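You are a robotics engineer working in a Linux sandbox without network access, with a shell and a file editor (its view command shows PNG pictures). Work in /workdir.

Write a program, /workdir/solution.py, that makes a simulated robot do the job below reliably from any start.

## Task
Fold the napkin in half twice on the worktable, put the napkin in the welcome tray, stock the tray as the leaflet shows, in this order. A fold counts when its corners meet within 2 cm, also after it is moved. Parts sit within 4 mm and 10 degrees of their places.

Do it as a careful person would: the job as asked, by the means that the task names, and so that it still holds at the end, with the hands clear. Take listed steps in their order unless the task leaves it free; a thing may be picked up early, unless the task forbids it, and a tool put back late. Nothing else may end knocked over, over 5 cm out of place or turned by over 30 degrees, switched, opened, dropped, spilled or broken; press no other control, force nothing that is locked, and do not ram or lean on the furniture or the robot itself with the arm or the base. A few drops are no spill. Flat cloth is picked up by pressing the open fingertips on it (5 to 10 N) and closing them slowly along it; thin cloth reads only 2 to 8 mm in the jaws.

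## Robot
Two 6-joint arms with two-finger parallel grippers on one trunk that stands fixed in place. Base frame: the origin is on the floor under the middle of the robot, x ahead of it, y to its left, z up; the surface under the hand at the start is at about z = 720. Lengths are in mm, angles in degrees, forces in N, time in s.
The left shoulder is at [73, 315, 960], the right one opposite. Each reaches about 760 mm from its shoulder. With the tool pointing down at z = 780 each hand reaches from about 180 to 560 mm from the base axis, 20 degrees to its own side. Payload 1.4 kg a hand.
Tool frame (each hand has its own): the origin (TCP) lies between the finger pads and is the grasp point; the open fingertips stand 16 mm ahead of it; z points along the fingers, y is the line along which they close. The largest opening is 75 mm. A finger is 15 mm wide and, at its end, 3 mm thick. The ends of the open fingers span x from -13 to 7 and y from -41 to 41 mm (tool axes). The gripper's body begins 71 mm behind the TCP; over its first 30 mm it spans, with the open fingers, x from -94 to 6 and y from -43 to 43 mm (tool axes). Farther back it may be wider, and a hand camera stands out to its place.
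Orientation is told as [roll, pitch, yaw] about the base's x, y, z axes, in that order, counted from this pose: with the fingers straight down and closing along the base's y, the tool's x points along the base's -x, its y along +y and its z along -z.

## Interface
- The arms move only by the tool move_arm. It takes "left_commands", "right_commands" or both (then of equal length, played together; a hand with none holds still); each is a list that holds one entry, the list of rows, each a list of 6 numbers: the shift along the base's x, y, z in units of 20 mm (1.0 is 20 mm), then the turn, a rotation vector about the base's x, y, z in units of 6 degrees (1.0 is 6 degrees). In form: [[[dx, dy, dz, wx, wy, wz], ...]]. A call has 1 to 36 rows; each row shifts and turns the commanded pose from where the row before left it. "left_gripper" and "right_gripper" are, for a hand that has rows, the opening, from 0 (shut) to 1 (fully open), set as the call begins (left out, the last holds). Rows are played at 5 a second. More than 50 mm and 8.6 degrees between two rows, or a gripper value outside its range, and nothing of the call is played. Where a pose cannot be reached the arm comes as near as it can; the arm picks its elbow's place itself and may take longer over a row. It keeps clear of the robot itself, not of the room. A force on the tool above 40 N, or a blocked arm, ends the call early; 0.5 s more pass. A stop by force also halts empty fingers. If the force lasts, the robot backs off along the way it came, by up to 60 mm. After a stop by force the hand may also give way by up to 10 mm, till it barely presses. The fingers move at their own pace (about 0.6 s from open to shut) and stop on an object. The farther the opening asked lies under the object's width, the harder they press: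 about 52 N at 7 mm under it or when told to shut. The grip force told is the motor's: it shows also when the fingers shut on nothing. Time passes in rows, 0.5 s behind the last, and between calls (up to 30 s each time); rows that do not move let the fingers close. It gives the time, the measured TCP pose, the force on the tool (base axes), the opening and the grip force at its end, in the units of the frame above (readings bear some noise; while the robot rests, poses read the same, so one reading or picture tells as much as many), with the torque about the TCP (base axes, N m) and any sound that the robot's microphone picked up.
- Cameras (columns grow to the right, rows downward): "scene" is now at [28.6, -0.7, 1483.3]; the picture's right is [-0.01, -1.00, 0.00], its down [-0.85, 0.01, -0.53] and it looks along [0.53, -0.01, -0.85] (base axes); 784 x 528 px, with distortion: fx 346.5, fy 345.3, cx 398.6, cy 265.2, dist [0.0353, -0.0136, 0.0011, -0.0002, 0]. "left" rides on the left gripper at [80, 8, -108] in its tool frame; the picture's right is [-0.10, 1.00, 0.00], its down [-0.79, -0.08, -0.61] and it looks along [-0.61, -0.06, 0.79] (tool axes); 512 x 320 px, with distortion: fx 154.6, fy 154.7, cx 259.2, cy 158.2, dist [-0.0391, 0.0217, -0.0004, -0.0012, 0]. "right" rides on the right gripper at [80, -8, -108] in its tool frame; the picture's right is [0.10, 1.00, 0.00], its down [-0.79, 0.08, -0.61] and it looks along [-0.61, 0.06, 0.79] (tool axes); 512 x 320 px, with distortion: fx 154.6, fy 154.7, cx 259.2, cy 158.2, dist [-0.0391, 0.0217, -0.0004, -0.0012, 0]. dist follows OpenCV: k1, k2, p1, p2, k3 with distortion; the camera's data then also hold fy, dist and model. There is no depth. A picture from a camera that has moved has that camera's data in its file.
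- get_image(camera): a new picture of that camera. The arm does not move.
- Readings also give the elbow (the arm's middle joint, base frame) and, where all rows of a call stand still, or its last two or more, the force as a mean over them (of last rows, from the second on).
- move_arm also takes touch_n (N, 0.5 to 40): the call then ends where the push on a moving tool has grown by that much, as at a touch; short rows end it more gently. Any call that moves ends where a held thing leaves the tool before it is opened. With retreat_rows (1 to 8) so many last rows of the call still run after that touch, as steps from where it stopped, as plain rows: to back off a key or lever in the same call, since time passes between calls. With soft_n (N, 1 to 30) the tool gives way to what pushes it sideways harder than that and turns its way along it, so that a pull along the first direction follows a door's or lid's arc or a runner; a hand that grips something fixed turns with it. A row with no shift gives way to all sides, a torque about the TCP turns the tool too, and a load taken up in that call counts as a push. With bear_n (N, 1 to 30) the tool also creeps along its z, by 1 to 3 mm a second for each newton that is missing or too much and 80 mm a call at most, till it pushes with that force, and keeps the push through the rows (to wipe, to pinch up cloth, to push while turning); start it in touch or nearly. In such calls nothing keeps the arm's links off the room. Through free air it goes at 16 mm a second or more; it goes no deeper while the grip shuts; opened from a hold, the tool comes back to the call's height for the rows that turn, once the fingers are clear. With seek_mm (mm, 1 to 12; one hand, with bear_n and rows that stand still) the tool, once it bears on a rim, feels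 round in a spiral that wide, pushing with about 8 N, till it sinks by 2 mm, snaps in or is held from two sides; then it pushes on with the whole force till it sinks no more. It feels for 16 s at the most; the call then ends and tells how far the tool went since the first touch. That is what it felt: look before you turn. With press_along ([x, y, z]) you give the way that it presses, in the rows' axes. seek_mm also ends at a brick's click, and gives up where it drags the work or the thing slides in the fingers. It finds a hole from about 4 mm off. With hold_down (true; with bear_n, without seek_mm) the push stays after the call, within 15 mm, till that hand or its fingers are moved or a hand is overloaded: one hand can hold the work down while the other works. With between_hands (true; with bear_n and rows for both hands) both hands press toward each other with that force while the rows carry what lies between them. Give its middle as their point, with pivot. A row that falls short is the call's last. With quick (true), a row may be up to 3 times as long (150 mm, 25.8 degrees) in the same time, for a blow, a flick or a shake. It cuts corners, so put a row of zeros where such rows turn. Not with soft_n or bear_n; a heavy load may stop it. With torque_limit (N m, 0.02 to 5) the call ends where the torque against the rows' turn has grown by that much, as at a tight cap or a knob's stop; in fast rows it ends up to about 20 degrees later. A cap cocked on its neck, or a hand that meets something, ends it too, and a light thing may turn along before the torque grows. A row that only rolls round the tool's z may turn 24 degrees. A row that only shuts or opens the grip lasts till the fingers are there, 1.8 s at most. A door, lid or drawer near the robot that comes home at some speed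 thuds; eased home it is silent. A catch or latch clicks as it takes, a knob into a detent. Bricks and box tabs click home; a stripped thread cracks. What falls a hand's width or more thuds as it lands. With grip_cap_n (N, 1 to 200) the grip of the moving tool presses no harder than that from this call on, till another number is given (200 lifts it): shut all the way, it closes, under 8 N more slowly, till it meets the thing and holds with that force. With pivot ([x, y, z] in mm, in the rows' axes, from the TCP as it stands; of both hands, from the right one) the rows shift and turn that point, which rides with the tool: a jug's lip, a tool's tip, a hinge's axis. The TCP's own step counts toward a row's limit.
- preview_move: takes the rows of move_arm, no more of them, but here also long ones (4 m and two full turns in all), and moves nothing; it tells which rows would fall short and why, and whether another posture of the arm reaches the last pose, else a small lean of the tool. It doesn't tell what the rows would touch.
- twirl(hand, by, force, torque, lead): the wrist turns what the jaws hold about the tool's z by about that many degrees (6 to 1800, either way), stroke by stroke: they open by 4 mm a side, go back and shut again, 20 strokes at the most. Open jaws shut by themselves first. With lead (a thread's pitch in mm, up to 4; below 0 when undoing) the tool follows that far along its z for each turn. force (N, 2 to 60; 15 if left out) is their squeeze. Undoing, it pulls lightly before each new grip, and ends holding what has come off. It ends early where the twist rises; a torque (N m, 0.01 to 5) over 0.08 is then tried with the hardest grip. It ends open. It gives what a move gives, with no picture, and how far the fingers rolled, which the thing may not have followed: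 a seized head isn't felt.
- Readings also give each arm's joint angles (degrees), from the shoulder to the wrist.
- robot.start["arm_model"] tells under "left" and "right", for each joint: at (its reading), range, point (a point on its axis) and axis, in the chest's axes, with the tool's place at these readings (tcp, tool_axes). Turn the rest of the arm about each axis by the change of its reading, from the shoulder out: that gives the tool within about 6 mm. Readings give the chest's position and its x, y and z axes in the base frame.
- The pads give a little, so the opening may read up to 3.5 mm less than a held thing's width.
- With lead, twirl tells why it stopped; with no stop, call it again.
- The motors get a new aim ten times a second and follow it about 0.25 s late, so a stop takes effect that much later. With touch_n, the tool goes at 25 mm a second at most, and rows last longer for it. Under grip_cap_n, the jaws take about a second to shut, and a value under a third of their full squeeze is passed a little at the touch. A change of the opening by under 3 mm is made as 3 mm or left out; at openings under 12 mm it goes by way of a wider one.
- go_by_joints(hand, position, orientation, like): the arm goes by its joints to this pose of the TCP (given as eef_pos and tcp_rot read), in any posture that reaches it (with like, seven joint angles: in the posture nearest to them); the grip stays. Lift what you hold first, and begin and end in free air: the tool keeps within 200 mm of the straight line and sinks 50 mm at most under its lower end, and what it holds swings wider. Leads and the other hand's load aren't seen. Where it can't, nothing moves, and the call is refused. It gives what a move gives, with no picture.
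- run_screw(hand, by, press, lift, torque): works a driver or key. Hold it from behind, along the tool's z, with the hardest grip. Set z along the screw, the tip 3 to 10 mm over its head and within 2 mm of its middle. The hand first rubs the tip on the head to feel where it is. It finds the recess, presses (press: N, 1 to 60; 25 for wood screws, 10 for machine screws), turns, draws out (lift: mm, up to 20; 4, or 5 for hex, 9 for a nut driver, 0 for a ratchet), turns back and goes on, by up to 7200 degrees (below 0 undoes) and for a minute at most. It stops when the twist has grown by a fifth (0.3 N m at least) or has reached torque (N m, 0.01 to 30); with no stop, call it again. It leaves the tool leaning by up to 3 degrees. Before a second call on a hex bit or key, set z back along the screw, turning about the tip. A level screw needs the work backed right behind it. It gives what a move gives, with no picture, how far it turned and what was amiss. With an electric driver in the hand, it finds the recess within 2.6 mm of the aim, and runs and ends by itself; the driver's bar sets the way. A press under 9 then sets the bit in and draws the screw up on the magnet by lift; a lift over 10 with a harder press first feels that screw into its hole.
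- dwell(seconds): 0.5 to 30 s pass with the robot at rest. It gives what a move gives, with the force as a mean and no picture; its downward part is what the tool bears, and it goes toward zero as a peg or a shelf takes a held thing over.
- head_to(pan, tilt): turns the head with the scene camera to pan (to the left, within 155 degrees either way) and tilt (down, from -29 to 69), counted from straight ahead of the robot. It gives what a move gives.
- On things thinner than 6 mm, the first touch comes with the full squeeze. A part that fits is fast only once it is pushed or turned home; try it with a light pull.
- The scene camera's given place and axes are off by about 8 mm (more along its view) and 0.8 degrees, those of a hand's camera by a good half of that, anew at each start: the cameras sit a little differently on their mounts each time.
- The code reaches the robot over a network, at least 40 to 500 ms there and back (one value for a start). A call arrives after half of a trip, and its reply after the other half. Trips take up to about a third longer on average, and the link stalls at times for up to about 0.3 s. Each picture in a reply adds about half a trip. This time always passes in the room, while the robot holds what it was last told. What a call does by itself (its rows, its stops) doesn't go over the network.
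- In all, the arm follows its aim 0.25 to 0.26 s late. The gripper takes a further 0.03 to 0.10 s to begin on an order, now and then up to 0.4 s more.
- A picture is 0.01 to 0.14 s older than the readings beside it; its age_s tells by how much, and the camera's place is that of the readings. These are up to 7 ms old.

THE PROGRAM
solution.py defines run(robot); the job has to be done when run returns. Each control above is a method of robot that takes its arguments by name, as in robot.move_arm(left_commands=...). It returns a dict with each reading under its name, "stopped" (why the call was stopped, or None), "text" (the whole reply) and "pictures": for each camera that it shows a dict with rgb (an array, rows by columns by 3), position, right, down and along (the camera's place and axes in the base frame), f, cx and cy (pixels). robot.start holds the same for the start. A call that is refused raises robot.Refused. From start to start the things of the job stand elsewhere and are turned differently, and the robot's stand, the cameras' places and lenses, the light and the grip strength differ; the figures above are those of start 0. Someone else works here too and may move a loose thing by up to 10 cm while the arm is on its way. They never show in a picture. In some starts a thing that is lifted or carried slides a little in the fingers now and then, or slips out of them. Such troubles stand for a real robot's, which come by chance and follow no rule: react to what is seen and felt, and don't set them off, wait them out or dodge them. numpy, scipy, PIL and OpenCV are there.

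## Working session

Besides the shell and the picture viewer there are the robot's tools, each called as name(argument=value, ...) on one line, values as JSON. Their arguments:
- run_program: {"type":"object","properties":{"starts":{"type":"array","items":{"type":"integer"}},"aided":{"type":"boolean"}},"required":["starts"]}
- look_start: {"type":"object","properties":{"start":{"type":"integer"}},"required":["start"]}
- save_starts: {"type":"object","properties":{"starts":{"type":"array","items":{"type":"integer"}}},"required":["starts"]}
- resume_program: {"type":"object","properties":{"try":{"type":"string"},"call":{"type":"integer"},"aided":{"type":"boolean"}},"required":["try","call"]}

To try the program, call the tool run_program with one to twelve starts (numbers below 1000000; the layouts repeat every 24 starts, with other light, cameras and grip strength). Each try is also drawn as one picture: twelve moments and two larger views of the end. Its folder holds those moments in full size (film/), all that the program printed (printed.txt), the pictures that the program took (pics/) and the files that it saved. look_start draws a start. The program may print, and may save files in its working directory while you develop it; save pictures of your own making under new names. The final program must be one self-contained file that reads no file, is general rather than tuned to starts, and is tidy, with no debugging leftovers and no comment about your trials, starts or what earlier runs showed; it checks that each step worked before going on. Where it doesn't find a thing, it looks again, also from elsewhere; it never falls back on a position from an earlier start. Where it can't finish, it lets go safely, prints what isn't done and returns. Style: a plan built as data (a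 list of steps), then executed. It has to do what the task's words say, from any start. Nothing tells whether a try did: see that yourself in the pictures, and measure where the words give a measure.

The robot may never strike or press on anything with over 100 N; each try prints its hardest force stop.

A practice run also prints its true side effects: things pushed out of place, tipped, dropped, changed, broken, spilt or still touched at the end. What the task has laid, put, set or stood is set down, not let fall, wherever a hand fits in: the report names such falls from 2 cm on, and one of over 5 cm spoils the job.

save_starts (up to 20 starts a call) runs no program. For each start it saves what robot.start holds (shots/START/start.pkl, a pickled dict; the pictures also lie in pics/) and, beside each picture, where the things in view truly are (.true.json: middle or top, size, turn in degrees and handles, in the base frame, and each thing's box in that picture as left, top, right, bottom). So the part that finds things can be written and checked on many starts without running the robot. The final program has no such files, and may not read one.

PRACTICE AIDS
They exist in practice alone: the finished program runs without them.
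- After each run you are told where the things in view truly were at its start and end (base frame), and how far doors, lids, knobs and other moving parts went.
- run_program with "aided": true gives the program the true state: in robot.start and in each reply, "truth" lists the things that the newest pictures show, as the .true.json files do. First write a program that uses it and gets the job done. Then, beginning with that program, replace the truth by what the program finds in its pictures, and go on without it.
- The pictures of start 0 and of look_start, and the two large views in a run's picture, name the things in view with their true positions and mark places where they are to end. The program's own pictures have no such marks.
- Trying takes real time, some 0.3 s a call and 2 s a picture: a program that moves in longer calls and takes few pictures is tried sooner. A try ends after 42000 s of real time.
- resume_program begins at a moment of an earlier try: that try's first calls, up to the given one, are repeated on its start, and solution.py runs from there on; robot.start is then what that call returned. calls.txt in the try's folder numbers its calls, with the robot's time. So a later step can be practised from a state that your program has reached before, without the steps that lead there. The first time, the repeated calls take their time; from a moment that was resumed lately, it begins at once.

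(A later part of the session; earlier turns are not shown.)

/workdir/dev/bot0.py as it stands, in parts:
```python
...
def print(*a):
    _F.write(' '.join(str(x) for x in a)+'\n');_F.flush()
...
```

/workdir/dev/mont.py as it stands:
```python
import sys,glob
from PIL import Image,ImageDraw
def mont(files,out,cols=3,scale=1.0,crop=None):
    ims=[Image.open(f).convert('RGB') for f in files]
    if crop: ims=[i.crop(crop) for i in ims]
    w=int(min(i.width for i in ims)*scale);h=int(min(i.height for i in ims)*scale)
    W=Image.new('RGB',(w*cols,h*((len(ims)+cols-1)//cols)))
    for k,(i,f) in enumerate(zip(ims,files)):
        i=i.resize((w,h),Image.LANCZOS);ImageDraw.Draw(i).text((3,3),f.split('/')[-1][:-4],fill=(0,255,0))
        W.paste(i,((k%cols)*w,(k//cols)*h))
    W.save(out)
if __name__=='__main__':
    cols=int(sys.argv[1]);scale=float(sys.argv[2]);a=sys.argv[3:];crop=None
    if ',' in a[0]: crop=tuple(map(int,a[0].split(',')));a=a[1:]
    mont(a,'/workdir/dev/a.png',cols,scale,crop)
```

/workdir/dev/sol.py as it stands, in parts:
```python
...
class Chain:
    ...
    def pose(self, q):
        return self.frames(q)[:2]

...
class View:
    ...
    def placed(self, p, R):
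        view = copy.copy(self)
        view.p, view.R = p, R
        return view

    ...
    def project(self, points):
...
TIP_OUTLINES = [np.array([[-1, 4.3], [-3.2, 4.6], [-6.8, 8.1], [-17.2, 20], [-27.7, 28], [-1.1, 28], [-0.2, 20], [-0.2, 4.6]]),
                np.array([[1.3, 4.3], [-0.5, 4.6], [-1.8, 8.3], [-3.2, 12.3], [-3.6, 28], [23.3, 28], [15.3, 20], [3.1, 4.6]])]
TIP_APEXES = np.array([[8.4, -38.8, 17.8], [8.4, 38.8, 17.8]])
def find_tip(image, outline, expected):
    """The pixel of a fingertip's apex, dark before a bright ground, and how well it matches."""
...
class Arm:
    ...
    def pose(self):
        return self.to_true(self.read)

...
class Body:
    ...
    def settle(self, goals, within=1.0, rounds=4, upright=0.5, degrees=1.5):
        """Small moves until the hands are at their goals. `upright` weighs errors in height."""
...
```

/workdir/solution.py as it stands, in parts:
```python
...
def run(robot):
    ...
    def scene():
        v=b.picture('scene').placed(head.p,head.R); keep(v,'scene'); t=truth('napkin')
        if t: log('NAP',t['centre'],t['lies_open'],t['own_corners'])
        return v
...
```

run_program(starts=[18,42,66,90,114,138,162,186], aided=true)

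```text
start 18: the program ran to its end; ended at 43 s after 19 calls; force stops 0; side effects: none; picture: runs/009_start18/film.png
truly, at the start (base frame, mm): napkin middle [457.0, 40.0, 742.0], its own corners [[462.0, 38.0, 720.0], [503.0, -40.0, 725.0], [401.0, 6.0, 721.0], [464.0, 132.0, 721.0]], 20% lying open; worktable top [660.0, -5.0, 720.0], turned -90.0 degrees; welcome tray top [477.0, -402.0, 726.0], turned 14.0 degrees; welcome tray middle [462.0, -341.0, 734.0], turned 14.0 degrees; schnapps flask middle [398.0, 492.0, 740.0], turned 4.0 degrees; cranberry jam jar middle [559.0, 401.0, 753.0], turned 155.0 degrees; apricot jam jar middle [326.0, 255.0, 753.0], turned -78.0 degrees; little honey jar middle [495.0, 294.0, 753.0], turned -88.0 degrees; pewter cup middle [492.0, 374.0, 751.0], turned -88.0 degrees; pewter cup middle [601.0, 328.0, 751.0], turned -132.0 degrees; souvenir cow bell middle [420.0, 291.0, 757.0], turned -88.0 degrees; wooden heart middle [339.0, 343.0, 759.0], turned 8.0 degrees; pantry board middle [458.0, 332.0, 724.0], turned -88.0 degrees
truly, at the end (base frame, mm): napkin middle [474.0, 57.0, 736.0], its own corners [[487.0, 46.0, 721.0], [542.0, -13.0, 730.0], [430.0, -2.0, 721.0], [456.0, 137.0, 721.0]], 20% lying open; worktable top [660.0, -5.0, 720.0], turned -90.0 degrees; welcome tray top [477.0, -402.0, 726.0], turned 14.0 degrees; welcome tray middle [462.0, -341.0, 734.0], turned 14.0 degrees; schnapps flask middle [398.0, 492.0, 740.0], turned 4.0 degrees; cranberry jam jar middle [559.0, 401.0, 753.0], turned 155.0 degrees; apricot jam jar middle [326.0, 255.0, 753.0], turned -78.0 degrees; little honey jar middle [495.0, 294.0, 753.0], turned -88.0 degrees; pewter cup middle [492.0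, 374.0, 751.0], turned -88.0 degrees; pewter cup middle [601.0, 328.0, 751.0], turned -132.0 degrees; souvenir cow bell middle [420.0, 291.0, 757.0], turned -88.0 degrees; wooden heart middle [339.0, 343.0, 759.0], turned 8.0 degrees; welcome tray leaflet middle [819.0, -100.0, 853.0], turned -87.0 degrees; pantry board middle [458.0, 332.0, 724.0], turned -88.0 degrees

start 42: the program ran to its end; ended at 59 s after 26 calls; force stops 0; side effects: welcome napkin is still touched; picture: runs/009_start42/film.png
truly, at the start (base frame, mm): napkin middle [457.0, 40.0, 742.0], its own corners [[462.0, 38.0, 720.0], [503.0, -40.0, 725.0], [401.0, 6.0, 721.0], [464.0, 132.0, 721.0]], 20% lying open; worktable top [660.0, -5.0, 720.0], turned -90.0 degrees; welcome tray top [477.0, -402.0, 726.0], turned 14.0 degrees; welcome tray middle [462.0, -341.0, 734.0], turned 14.0 degrees; schnapps flask middle [398.0, 492.0, 740.0], turned 4.0 degrees; cranberry jam jar middle [559.0, 401.0, 753.0], turned 155.0 degrees; apricot jam jar middle [326.0, 255.0, 753.0], turned -78.0 degrees; little honey jar middle [495.0, 294.0, 753.0], turned -88.0 degrees; pewter cup middle [492.0, 374.0, 751.0], turned -88.0 degrees; pewter cup middle [601.0, 328.0, 751.0], turned -132.0 degrees; souvenir cow bell middle [420.0, 291.0, 757.0], turned -88.0 degrees; wooden heart middle [339.0, 343.0, 759.0], turned 8.0 degrees; pantry board middle [458.0, 332.0, 724.0], turned -88.0 degrees
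truly, at the end (base frame, mm): napkin middle [421.0, 13.0, 957.0], its own corners [[457.0, 66.0, 960.0], [453.0, 32.0, 1123.0], [440.0, 58.0, 858.0], [453.0, -9.0, 779.0]], 11% lying open; worktable top [660.0, -5.0, 720.0], turned -90.0 degrees; welcome tray top [477.0, -402.0, 726.0], turned 14.0 degrees; welcome tray middle [462.0, -341.0, 734.0], turned 14.0 degrees; schnapps flask middle [398.0, 492.0, 740.0], turned 4.0 degrees; cranberry jam jar middle [559.0, 401.0, 753.0], turned 155.0 degrees; apricot jam jar middle [326.0, 255.0, 753.0], turned -78.0 degrees; little honey jar middle [495.0, 294.0, 753.0], turned -88.0 degrees; pewter cup middle [492.0, 374.0, 751.0], turned -88.0 degrees; pewter cup middle [601.0, 328.0, 751.0], turned -132.0 degrees; souvenir cow bell middle [420.0, 291.0, 757.0], turned -88.0 degrees; wooden heart middle [339.0, 343.0, 759.0], turned 8.0 degrees; pantry board middle [458.0, 332.0, 724.0], turned -88.0 degrees

start 66: the program ran to its end; ended at 54 s after 25 calls; force stops 0; side effects: welcome napkin is still touched; picture: runs/009_start66/film.png
truly, at the start (base frame, mm): napkin middle [457.0, 40.0, 742.0], its own corners [[462.0, 38.0, 720.0], [503.0, -40.0, 725.0], [401.0, 6.0, 721.0], [464.0, 132.0, 721.0]], 20% lying open; worktable top [660.0, -5.0, 720.0], turned -90.0 degrees; welcome tray top [477.0, -402.0, 726.0], turned 14.0 degrees; welcome tray middle [462.0, -341.0, 734.0], turned 14.0 degrees; schnapps flask middle [398.0, 492.0, 740.0], turned 4.0 degrees; cranberry jam jar middle [559.0, 401.0, 753.0], turned 155.0 degrees; apricot jam jar middle [326.0, 255.0, 753.0], turned -78.0 degrees; little honey jar middle [495.0, 294.0, 753.0], turned -88.0 degrees; pewter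 cup middle [492.0, 374.0, 751.0], turned -88.0 degrees; pewter cup middle [601.0, 328.0, 751.0], turned -132.0 degrees; souvenir cow bell middle [420.0, 291.0, 757.0], turned -88.0 degrees; wooden heart middle [339.0, 343.0, 759.0], turned 8.0 degrees; pantry board middle [458.0, 332.0, 724.0], turned -88.0 degrees
truly, at the end (base frame, mm): napkin middle [426.0, 18.0, 912.0], its own corners [[408.0, 70.0, 857.0], [431.0, 23.0, 1125.0], [414.0, -32.0, 845.0], [435.0, 1.0, 722.0]], 14% lying open; worktable top [660.0, -5.0, 720.0], turned -90.0 degrees; welcome tray top [477.0, -402.0, 726.0], turned 14.0 degrees; welcome tray middle [462.0, -341.0, 734.0], turned 14.0 degrees; schnapps flask middle [398.0, 492.0, 740.0], turned 4.0 degrees; cranberry jam jar middle [559.0, 401.0, 753.0], turned 155.0 degrees; apricot jam jar middle [326.0, 255.0, 753.0], turned -78.0 degrees; little honey jar middle [495.0, 294.0, 753.0], turned -88.0 degrees; pewter cup middle [492.0, 374.0, 751.0], turned -88.0 degrees; pewter cup middle [601.0, 328.0, 751.0], turned -132.0 degrees; souvenir cow bell middle [420.0, 291.0, 757.0], turned -88.0 degrees; wooden heart middle [339.0, 343.0, 759.0], turned 8.0 degrees; pantry board middle [458.0, 332.0, 724.0], turned -88.0 degrees

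start 90: the program ran to its end; ended at 62 s after 28 calls; force stops 0; side effects: welcome napkin is still touched; picture: runs/009_start90/film.png
truly, at the start (base frame, mm): napkin middle [457.0, 40.0, 742.0], its own corners [[462.0, 38.0, 720.0], [503.0, -40.0, 725.0], [401.0, 6.0, 721.0], [464.0, 132.0, 721.0]], 20% lying open; worktable top [660.0, -5.0, 720.0], turned -90.0 degrees; welcome tray top [477.0, -402.0, 726.0], turned 14.0 degrees; welcome tray middle [462.0, -341.0, 734.0], turned 14.0 degrees; schnapps flask middle [398.0, 492.0, 740.0], turned 4.0 degrees; cranberry jam jar middle [559.0, 401.0, 753.0], turned 155.0 degrees; apricot jam jar middle [326.0, 255.0, 753.0], turned -78.0 degrees; little honey jar middle [495.0, 294.0, 753.0], turned -88.0 degrees; pewter cup middle [492.0, 374.0, 751.0], turned -88.0 degrees; pewter cup middle [601.0, 328.0, 751.0], turned -132.0 degrees; souvenir cow bell middle [420.0, 291.0, 757.0], turned -88.0 degrees; wooden heart middle [339.0, 343.0, 759.0], turned 8.0 degrees; pantry board middle [458.0, 332.0, 724.0], turned -88.0 degrees
truly, at the end (base frame, mm): napkin middle [451.0, 33.0, 964.0], its own corners [[437.0, 4.0, 808.0], [461.0, 75.0, 963.0], [423.0, -49.0, 1030.0], [439.0, 92.0, 827.0]], 13% lying open; worktable top [660.0, -5.0, 720.0], turned -90.0 degrees; welcome tray top [477.0, -402.0, 726.0], turned 14.0 degrees; welcome tray middle [462.0, -341.0, 734.0], turned 14.0 degrees; schnapps flask middle [398.0, 492.0, 740.0], turned 4.0 degrees; cranberry jam jar middle [559.0, 401.0, 753.0], turned 155.0 degrees; apricot jam jar middle [326.0, 255.0, 753.0], turned -78.0 degrees; little honey jar middle [495.0, 294.0, 753.0], turned -88.0 degrees; pewter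 cup middle [492.0, 374.0, 751.0], turned -88.0 degrees; pewter cup middle [601.0, 328.0, 751.0], turned -132.0 degrees; souvenir cow bell middle [420.0, 291.0, 757.0], turned -88.0 degrees; wooden heart middle [339.0, 343.0, 759.0], turned 8.0 degrees; pantry board middle [458.0, 332.0, 724.0], turned -88.0 degrees

start 114: the program ran to its end; ended at 53 s after 25 calls; force stops 0; side effects: welcome napkin is still touched; picture: runs/009_start114/film.png
truly, at the start (base frame, mm): napkin middle [457.0, 40.0, 742.0], its own corners [[462.0, 38.0, 720.0], [503.0, -40.0, 725.0], [401.0, 6.0, 721.0], [464.0, 132.0, 721.0]], 20% lying open; worktable top [660.0, -5.0, 720.0], turned -90.0 degrees; welcome tray top [477.0, -402.0, 726.0], turned 14.0 degrees; welcome tray middle [462.0, -341.0, 734.0], turned 14.0 degrees; schnapps flask middle [398.0, 492.0, 740.0], turned 4.0 degrees; cranberry jam jar middle [559.0, 401.0, 753.0], turned 155.0 degrees; apricot jam jar middle [326.0, 255.0, 753.0], turned -78.0 degrees; little honey jar middle [495.0, 294.0, 753.0], turned -88.0 degrees; pewter cup middle [492.0, 374.0, 751.0], turned -88.0 degrees; pewter cup middle [601.0, 328.0, 751.0], turned -132.0 degrees; souvenir cow bell middle [420.0, 291.0, 757.0], turned -88.0 degrees; wooden heart middle [339.0, 343.0, 759.0], turned 8.0 degrees; pantry board middle [458.0, 332.0, 724.0], turned -88.0 degrees
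truly, at the end (base frame, mm): napkin middle [444.0, 35.0, 979.0], its own corners [[460.0, 3.0, 855.0], [436.0, 19.0, 1116.0], [447.0, -22.0, 1020.0], [398.0, 34.0, 819.0]], 12% lying open; worktable top [660.0, -5.0, 720.0], turned -90.0 degrees; welcome tray top [477.0, -402.0, 726.0], turned 14.0 degrees; welcome tray middle [462.0, -341.0, 734.0], turned 14.0 degrees; schnapps flask middle [398.0, 492.0, 740.0], turned 4.0 degrees; cranberry jam jar middle [559.0, 401.0, 753.0], turned 155.0 degrees; apricot jam jar middle [326.0, 255.0, 753.0], turned -78.0 degrees; little honey jar middle [495.0, 294.0, 753.0], turned -88.0 degrees; pewter cup middle [492.0, 374.0, 751.0], turned -88.0 degrees; pewter cup middle [601.0, 328.0, 751.0], turned -132.0 degrees; souvenir cow bell middle [420.0, 291.0, 757.0], turned -88.0 degrees; wooden heart middle [339.0, 343.0, 759.0], turned 8.0 degrees; pantry board middle [458.0, 332.0, 724.0], turned -88.0 degrees

start 138: the program ran to its end; ended at 16 s after 7 calls; force stops 0; side effects: none; picture: runs/009_start138/film.png
truly, at the start (base frame, mm): napkin middle [457.0, 40.0, 742.0], its own corners [[462.0, 38.0, 720.0], [503.0, -40.0, 725.0], [401.0, 6.0, 721.0], [464.0, 132.0, 721.0]], 20% lying open; worktable top [660.0, -5.0, 720.0], turned -90.0 degrees; welcome tray top [477.0, -402.0, 726.0], turned 14.0 degrees; welcome tray middle [462.0, -341.0, 734.0], turned 14.0 degrees; schnapps flask middle [398.0, 492.0, 740.0], turned 4.0 degrees; cranberry jam jar middle [559.0, 401.0, 753.0], turned 155.0 degrees; apricot jam jar middle [326.0, 255.0, 753.0], turned -78.0 degrees; little honey jar middle [495.0, 294.0, 753.0], turned -88.0 degrees; pewter cup middle [492.0, 374.0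, 751.0], turned -88.0 degrees; pewter cup middle [601.0, 328.0, 751.0], turned -132.0 degrees; souvenir cow bell middle [420.0, 291.0, 757.0], turned -88.0 degrees; wooden heart middle [339.0, 343.0, 759.0], turned 8.0 degrees; pantry board middle [458.0, 332.0, 724.0], turned -88.0 degrees
truly, at the end (base frame, mm): napkin middle [457.0, 40.0, 742.0], its own corners [[462.0, 38.0, 720.0], [503.0, -40.0, 725.0], [401.0, 6.0, 721.0], [464.0, 132.0, 721.0]], 20% lying open; worktable top [660.0, -5.0, 720.0], turned -90.0 degrees; welcome tray top [477.0, -402.0, 726.0], turned 14.0 degrees; welcome tray middle [462.0, -341.0, 734.0], turned 14.0 degrees; schnapps flask middle [398.0, 492.0, 740.0], turned 4.0 degrees; cranberry jam jar middle [559.0, 401.0, 753.0], turned 155.0 degrees; apricot jam jar middle [326.0, 255.0, 753.0], turned -78.0 degrees; little honey jar middle [495.0, 294.0, 753.0], turned -88.0 degrees; pewter cup middle [492.0, 374.0, 751.0], turned -88.0 degrees; pewter cup middle [601.0, 328.0, 751.0], turned -132.0 degrees; souvenir cow bell middle [420.0, 291.0, 757.0], turned -88.0 degrees; wooden heart middle [339.0, 343.0, 759.0], turned 8.0 degrees; pantry board middle [458.0, 332.0, 724.0], turned -88.0 degrees
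EXC ^^^^^^^^^^^^^
  File "/workdir/dev/sol.py", line 512, in along_joints
    track.extend(np.linspace(track[-1], q, int(np.abs(q - track[-1]).max() / 0.08) + 2)[1:])
                                                      ~~^~~~~~~~~~~
TypeError: unsupported operand type(s) for -: 'NoneType' and 'float'

start 162: the program ran to its end; ended at 51 s after 27 calls; force stops 0; side effects: welcome napkin is still touched; picture: runs/009_start162/film.png
truly, at the start (base frame, mm): napkin middle [457.0, 40.0, 742.0], its own corners [[462.0, 38.0, 720.0], [503.0, -40.0, 725.0], [401.0, 6.0, 721.0], [464.0, 132.0, 721.0]], 20% lying open; worktable top [660.0, -5.0, 720.0], turned -90.0 degrees; welcome tray top [477.0, -402.0, 726.0], turned 14.0 degrees; welcome tray middle [462.0, -341.0, 734.0], turned 14.0 degrees; schnapps flask middle [398.0, 492.0, 740.0], turned 4.0 degrees; cranberry jam jar middle [559.0, 401.0, 753.0], turned 155.0 degrees; apricot jam jar middle [326.0, 255.0, 753.0], turned -78.0 degrees; little honey jar middle [495.0, 294.0, 753.0], turned -88.0 degrees; pewter cup middle [492.0, 374.0, 751.0], turned -88.0 degrees; pewter cup middle [601.0, 328.0, 751.0], turned -132.0 degrees; souvenir cow bell middle [420.0, 291.0, 757.0], turned -88.0 degrees; wooden heart middle [339.0, 343.0, 759.0], turned 8.0 degrees; pantry board middle [458.0, 332.0, 724.0], turned -88.0 degrees
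truly, at the end (base frame, mm): napkin middle [441.0, 58.0, 1034.0], its own corners [[442.0, 118.0, 935.0], [422.0, -11.0, 1114.0], [440.0, -8.0, 1000.0], [405.0, 91.0, 906.0]], 11% lying open; worktable top [660.0, -5.0, 720.0], turned -90.0 degrees; welcome tray top [477.0, -402.0, 726.0], turned 14.0 degrees; welcome tray middle [462.0, -341.0, 734.0], turned 14.0 degrees; schnapps flask middle [398.0, 492.0, 740.0], turned 4.0 degrees; cranberry jam jar middle [559.0, 401.0, 753.0], turned 155.0 degrees; apricot jam jar middle [326.0, 255.0, 753.0], turned -78.0 degrees; little honey jar middle [495.0, 294.0, 753.0], turned -88.0 degrees; pewter cup middle [492.0, 374.0, 751.0], turned -88.0 degrees; pewter cup middle [601.0, 328.0, 751.0], turned -132.0 degrees; souvenir cow bell middle [420.0, 291.0, 757.0], turned -88.0 degrees; wooden heart middle [339.0, 343.0, 759.0], turned 8.0 degrees; pantry board middle [458.0, 332.0, 724.0], turned -88.0 degrees

start 186: the program ran to its end; ended at 65 s after 27 calls; force stops 0; side effects: welcome napkin is still touched; picture: runs/009_start186/film.png
truly, at the start (base frame, mm): napkin middle [457.0, 40.0, 742.0], its own corners [[462.0, 38.0, 720.0], [503.0, -40.0, 725.0], [401.0, 6.0, 721.0], [464.0, 132.0, 721.0]], 20% lying open; worktable top [660.0, -5.0, 720.0], turned -90.0 degrees; welcome tray top [477.0, -402.0, 726.0], turned 14.0 degrees; welcome tray middle [462.0, -341.0, 734.0], turned 14.0 degrees; schnapps flask middle [398.0, 492.0, 740.0], turned 4.0 degrees; cranberry jam jar middle [559.0, 401.0, 753.0], turned 155.0 degrees; apricot jam jar middle [326.0, 255.0, 753.0], turned -78.0 degrees; little honey jar middle [495.0, 294.0, 753.0], turned -88.0 degrees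; pewter cup middle [492.0, 374.0, 751.0], turned -88.0 degrees; pewter cup middle [601.0, 328.0, 751.0], turned -132.0 degrees; souvenir cow bell middle [420.0, 291.0, 757.0], turned -88.0 degrees; wooden heart middle [339.0, 343.0, 759.0], turned 8.0 degrees; pantry board middle [458.0, 332.0, 724.0], turned -88.0 degrees
truly, at the end (base frame, mm): napkin middle [433.0, 29.0, 971.0], its own corners [[453.0, 5.0, 864.0], [444.0, 15.0, 1114.0], [422.0, -37.0, 932.0], [466.0, 55.0, 816.0]], 16% lying open; worktable top [660.0, -5.0, 720.0], turned -90.0 degrees; welcome tray top [477.0, -402.0, 726.0], turned 14.0 degrees; welcome tray middle [462.0, -341.0, 734.0], turned 14.0 degrees; cranberry jam jar middle [559.0, 401.0, 753.0], turned 155.0 degrees; apricot jam jar middle [326.0, 255.0, 753.0], turned -78.0 degrees; little honey jar middle [495.0, 294.0, 753.0], turned -88.0 degrees; pewter cup middle [492.0, 374.0, 751.0], turned -88.0 degrees; pewter cup middle [601.0, 328.0, 751.0], turned -132.0 degrees; souvenir cow bell middle [420.0, 291.0, 757.0], turned -88.0 degrees; wooden heart middle [339.0, 343.0, 759.0], turned 8.0 degrees; pantry board middle [458.0, 332.0, 724.0], turned -88.0 degrees
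```

```bash
cd /workdir; for s in 18 42 66 90 114 162 186; do echo == $s; grep -E 'variant|press|grip|up |lift' runs/009_start$s/log.txt | cut -c1-100 | head -4 | tr '\n' ' '; tail -1 runs/009_start$s/log.txt | cut -c1-16; grep 'look right' runs/009_start$s/log.txt | tail -1 | sed 's/.*mount//'; done; python - <<'E'
import glob,sys
sys.path.insert(0,'dev')
from mont import mont
f=[]
for s in (42,66,90,114,162,186):
    r=sorted(glob.glob(f'runs/009_start{s}/pics/*right.png')); f+=[r[-2],r[-1],sorted(glob.glob(f'runs/009_start{s}/pics/*left.png'))[-1]]
mont(f,'dev/a.png',6,1.0,(120,0,400,260))
E
```

```text
== 18
[0 0s 0r] variant (25, 120, 75, 25) [13 33s 59r] press [509.1 -12.4 745.9] [-7.5 -4.5 14.6] [15 37s 72r] grip 0.0 42.9 [522.7  -5.7 742. ] [-5.7 -4.  11. ] [17 41s 81r] up 0.0 [481.6 -21.5 793.9] [19 41s 82r] NAP
 [0. 0. 0.]
== 42
[0 0s 0r] variant (25, -60, 50, 25) [14 29s 42r] press [500.2 -10.5 734.9] [-2.7 -2.2  9.3] [16 37s 69r] grip 2.6 12.1 [501.4  -7.3 732.4] [-2.1 -2.2  9.7] [18 42s 83r] up 2.6 [495.8 -22.1 796.3] [26 58s 122r]   
 [ 0.7 -4.8 -5.1]
== 66
[0 0s 0r] variant (15, -60, 75, 25) [13 28s 33r] press [497.6 -24.1 735.4] [-6.9 -5.2 10.5] [15 35s 56r] grip 1.9 13.5 [482.8 -36.8 731.9] [-5.8 -6.2 12.3] [17 37s 62r] up 1.9 [513.6 -15.  798.4] [25 53s 96r]   l
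 [ 3.3 -1.7 -7.4]
== 90
[0 0s 0r] variant (25, 30, 75, 25) [16 34s 52r] press [500.7 -11.  736. ] [-5.8 -6.4  9.7] [18 42s 80r] grip 5.9 6.1 [508.9   0.4 738.3] [0.1 1.5 9.8] [20 45s 91r] up 1.6 [495.7 -32.2 794.7] [28 61s 124r]   
 [0. 0. 0.]
== 114
[0 0s 0r] variant (15, 30, 75, 25) [13 28s 53r] press [504.2 -15.5 741.8] [-6.3 -6.  13.4] [15 35s 76r] grip 4.2 9.4 [505.3  -6.  744.4] [-3.5 -1.5 12.9] [17 38s 84r] up 2.2 [494.3 -40.8 786.8] [25 53s 121r]   
 [0. 0. 0.]
== 162
[0 0s 0r] variant (25, 75, 75, 25) [15 31s 43r] press [501.  -12.3 749.3] [-6.4 -5.8 15.8] [17 34s 58r] grip 2.2 55.7 [500.5  -3.9 748.2] [ 0.5  2.5 17.2] [19 37s 71r] up 2.0 [496.9 -24.5 788.8] [27 51s 106r]   
 [0. 0. 0.]
== 186
[0 0s 0r] variant (25, -15, 75, 25) [13 25s 36r] press [494.7 -17.  734.3] [-1.2 -0.7 11.7] [15 32s 64r] grip 2.8 22.0 [498.8 -14.9 731.8] [-0.4 -2.3 10.9] [19 51s 117r] up 2.8 [494.1 -14.4 802.5] [27 65s 151r]   
 [0.6 3.8 3.5]
```

View /workdir/dev/a.png

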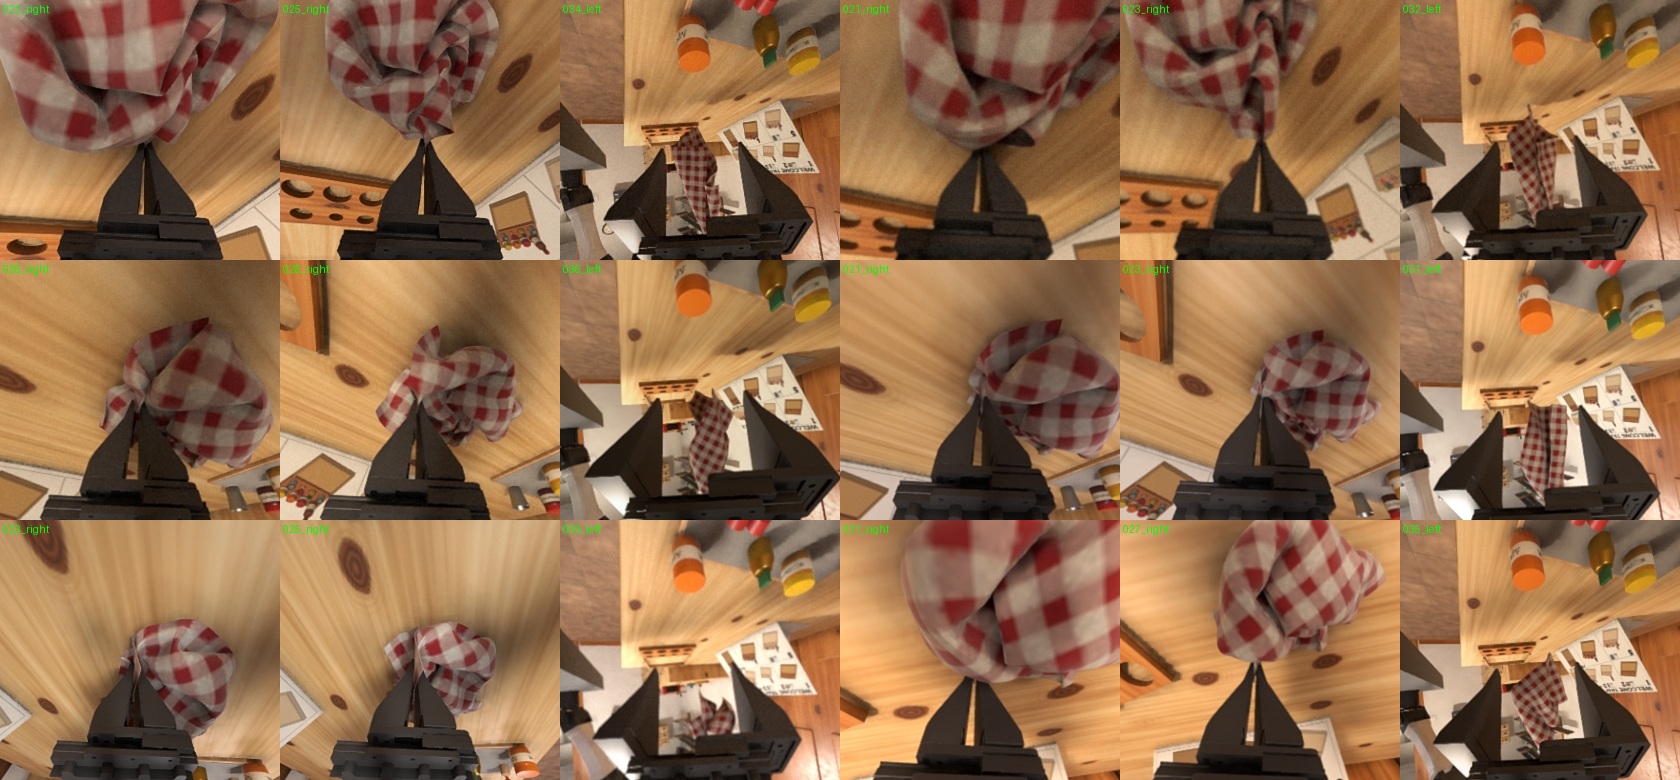

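View /workdir/runs/009_start66/film.png

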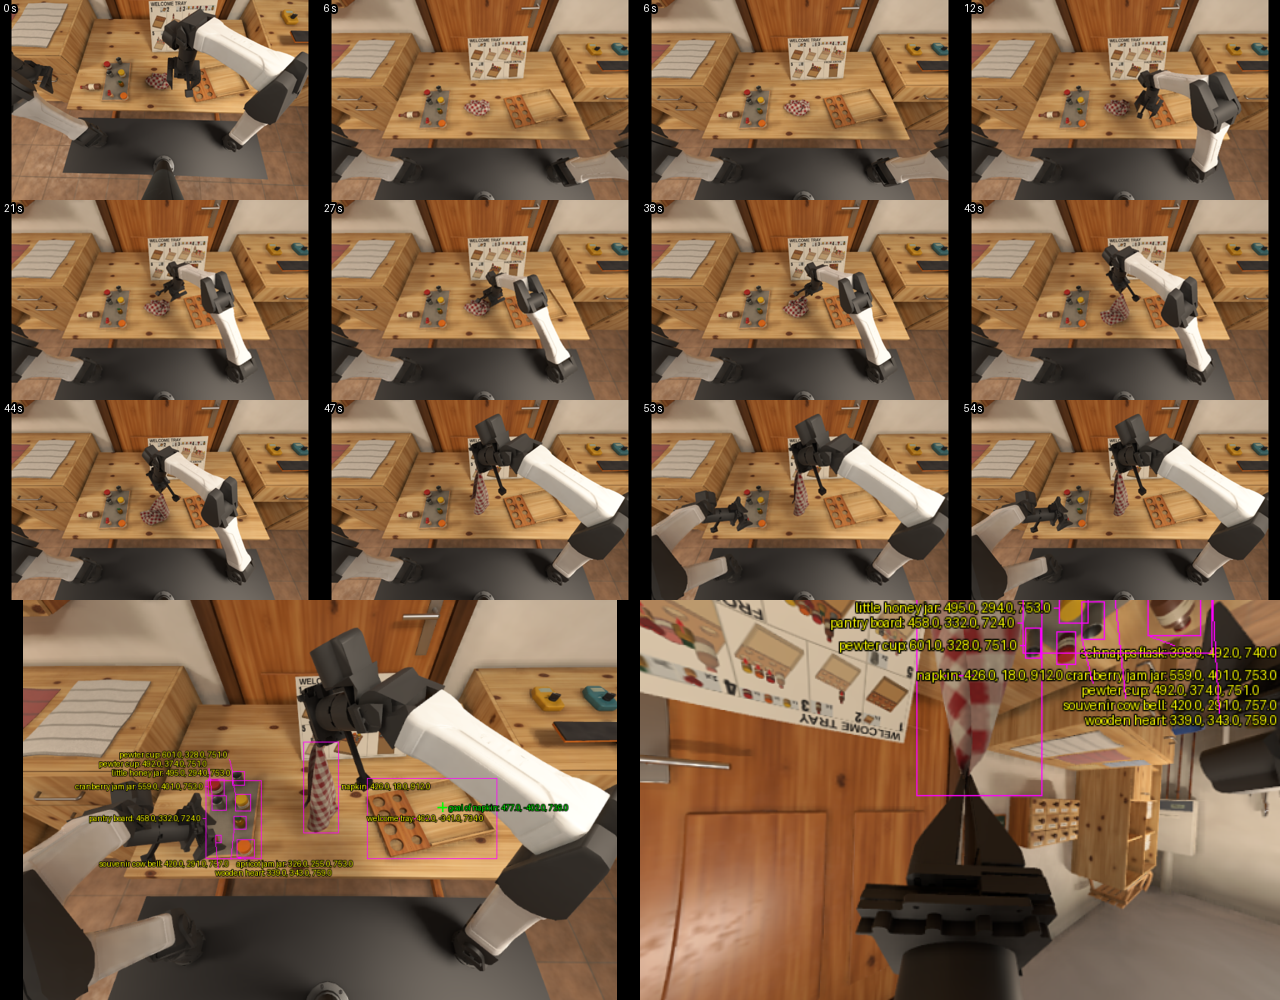

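```bash
cd /workdir
cat > dev/vw.py <<'E'
import sys,pickle,glob; sys.path.insert(0,'/workdir/dev')
from sol import *
def load(run): return pickle.load(open(glob.glob(f'/workdir/runs/{run}')[0]+'/pics.pkl','rb'))
def tr(p,name):
    T=[t for t in p['truth'] or [] if t['name']==name and 'centre' in t]; return T[0] if T else None
def top(p,c,half=200,res=1.0,z=722,label='',mark=True):
    s=np.arange(half,-half,-res); x,y=np.meshgrid(c[0]+s,c[1]+s,indexing='ij'); v=p['view']
    P=np.stack([x,y,np.full(x.shape,z)],-1); uv=v.project(P)
    im=cv2.remap(v.rgb,uv[...,0].astype('f4'),uv[...,1].astype('f4'),cv2.INTER_CUBIC)
    t=tr(p,'napkin')
    if t and mark:
        for i,k in enumerate(t['own_corners']):
            k=v.p+(np.array(k)-v.p)*(z-v.p[2])/(k[2]-v.p[2]); q=(int((c[1]+half-k[1])/res),int((c[0]+half-k[0])/res))
            cv2.circle(im,q,3,(0,0,255),-1); cv2.putText(im,str(i),(q[0]+5,q[1]),0,.5,(0,0,255),1)
    cv2.putText(im,label,(3,14),0,.5,(0,90,0),2); return im
def sheet(ims,cols,out='/workdir/dev/a.png'):
    h=max(i.shape[0] for i in ims);w=max(i.shape[1] for i in ims); W=np.zeros((h*((len(ims)+cols-1)//cols),w*cols,3),np.uint8)
    for k,i in enumerate(ims): W[k//cols*h:k//cols*h+i.shape[0],k%cols*w:k%cols*w+i.shape[1]]=i
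    cv2.imwrite(out,W[...,::-1])
E
cat > dev/t8.py <<'E'
from vw import *
ims=[]
for run,idx in (('006_start18',[0,2,4]),('009_start66',[0,1,2])):
    P=load(run)
    for i in idx: ims.append(top(P[i],(457,40),130,.5,label=f'{run} {i}'))
sheet(ims,3)
for s in (18,42,66,90,114,162,186):
    P=load(f'009_start{s}'); out=[]
    for p in P[:3]:
        v=p['view']; pose=p['pose']
        cam=v.placed(np.array([80,-8,-108.]),pose[1].T@v.R)
        out+=[ (np.round(uv-e,1).tolist(),round(m,2)) for o,e in zip(TIP_OUTLINES,cam.project(TIP_APEXES)) for uv,m in [find_tip(v.rgb[...,0].astype('f4'),o,e)]]
    print(s,out)
E
cd dev; python t8.py
```

```text
18 [([0.7, -0.6], 0.76), ([-2.9, -0.2], 0.69), ([1.5, -0.7], 0.89), ([14.6, -14.7], 0.58), ([-14.2, -14.1], 0.66), ([-2.4, -1.7], 0.96)]
42 [([5.3, 0.4], 0.76), ([3.7, -0.7], 0.66), ([5.8, -0.2], 0.86), ([14.5, -14.5], 0.59), ([5.8, -1.5], 0.98), ([3.1, -1.7], 0.96)]
66 [([2.1, 1.0], 0.77), ([-0.8, 0.1], 0.57), ([2.4, 0.4], 0.84), ([14.5, -14.5], 0.61), ([2.2, -0.7], 0.98), ([-1.9, -1.6], 0.94)]
90 [([-2.5, 0.4], 0.73), ([-2.9, 2.1], 0.62), ([-2.0, 0.6], 0.85), ([14.8, -14.4], 0.61), ([-1.4, -1.4], 0.99), ([-0.0, -14.6], 0.51)]
114 [([2.8, -5.4], 0.73), ([0.6, -5.8], 0.59), ([3.0, -5.5], 0.85), ([0.3, -8.9], 0.56), ([4.1, -7.1], 0.99), ([2.3, -10.5], 0.48)]
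162 [([-1.1, -1.0], 0.73), ([-7.8, 1.2], 0.66), ([-1.2, -0.7], 0.85), ([14.5, -13.9], 0.64), ([-0.2, -1.6], 0.99), ([-7.2, 0.4], 0.51)]
186 [([-5.7, 2.7], 0.86), ([-3.7, 3.8], 0.88), ([-4.9, 1.6], 0.96), ([-4.1, 1.3], 0.62), ([-5.5, -0.2], 0.97), ([-4.3, 3.5], 0.92)]
```

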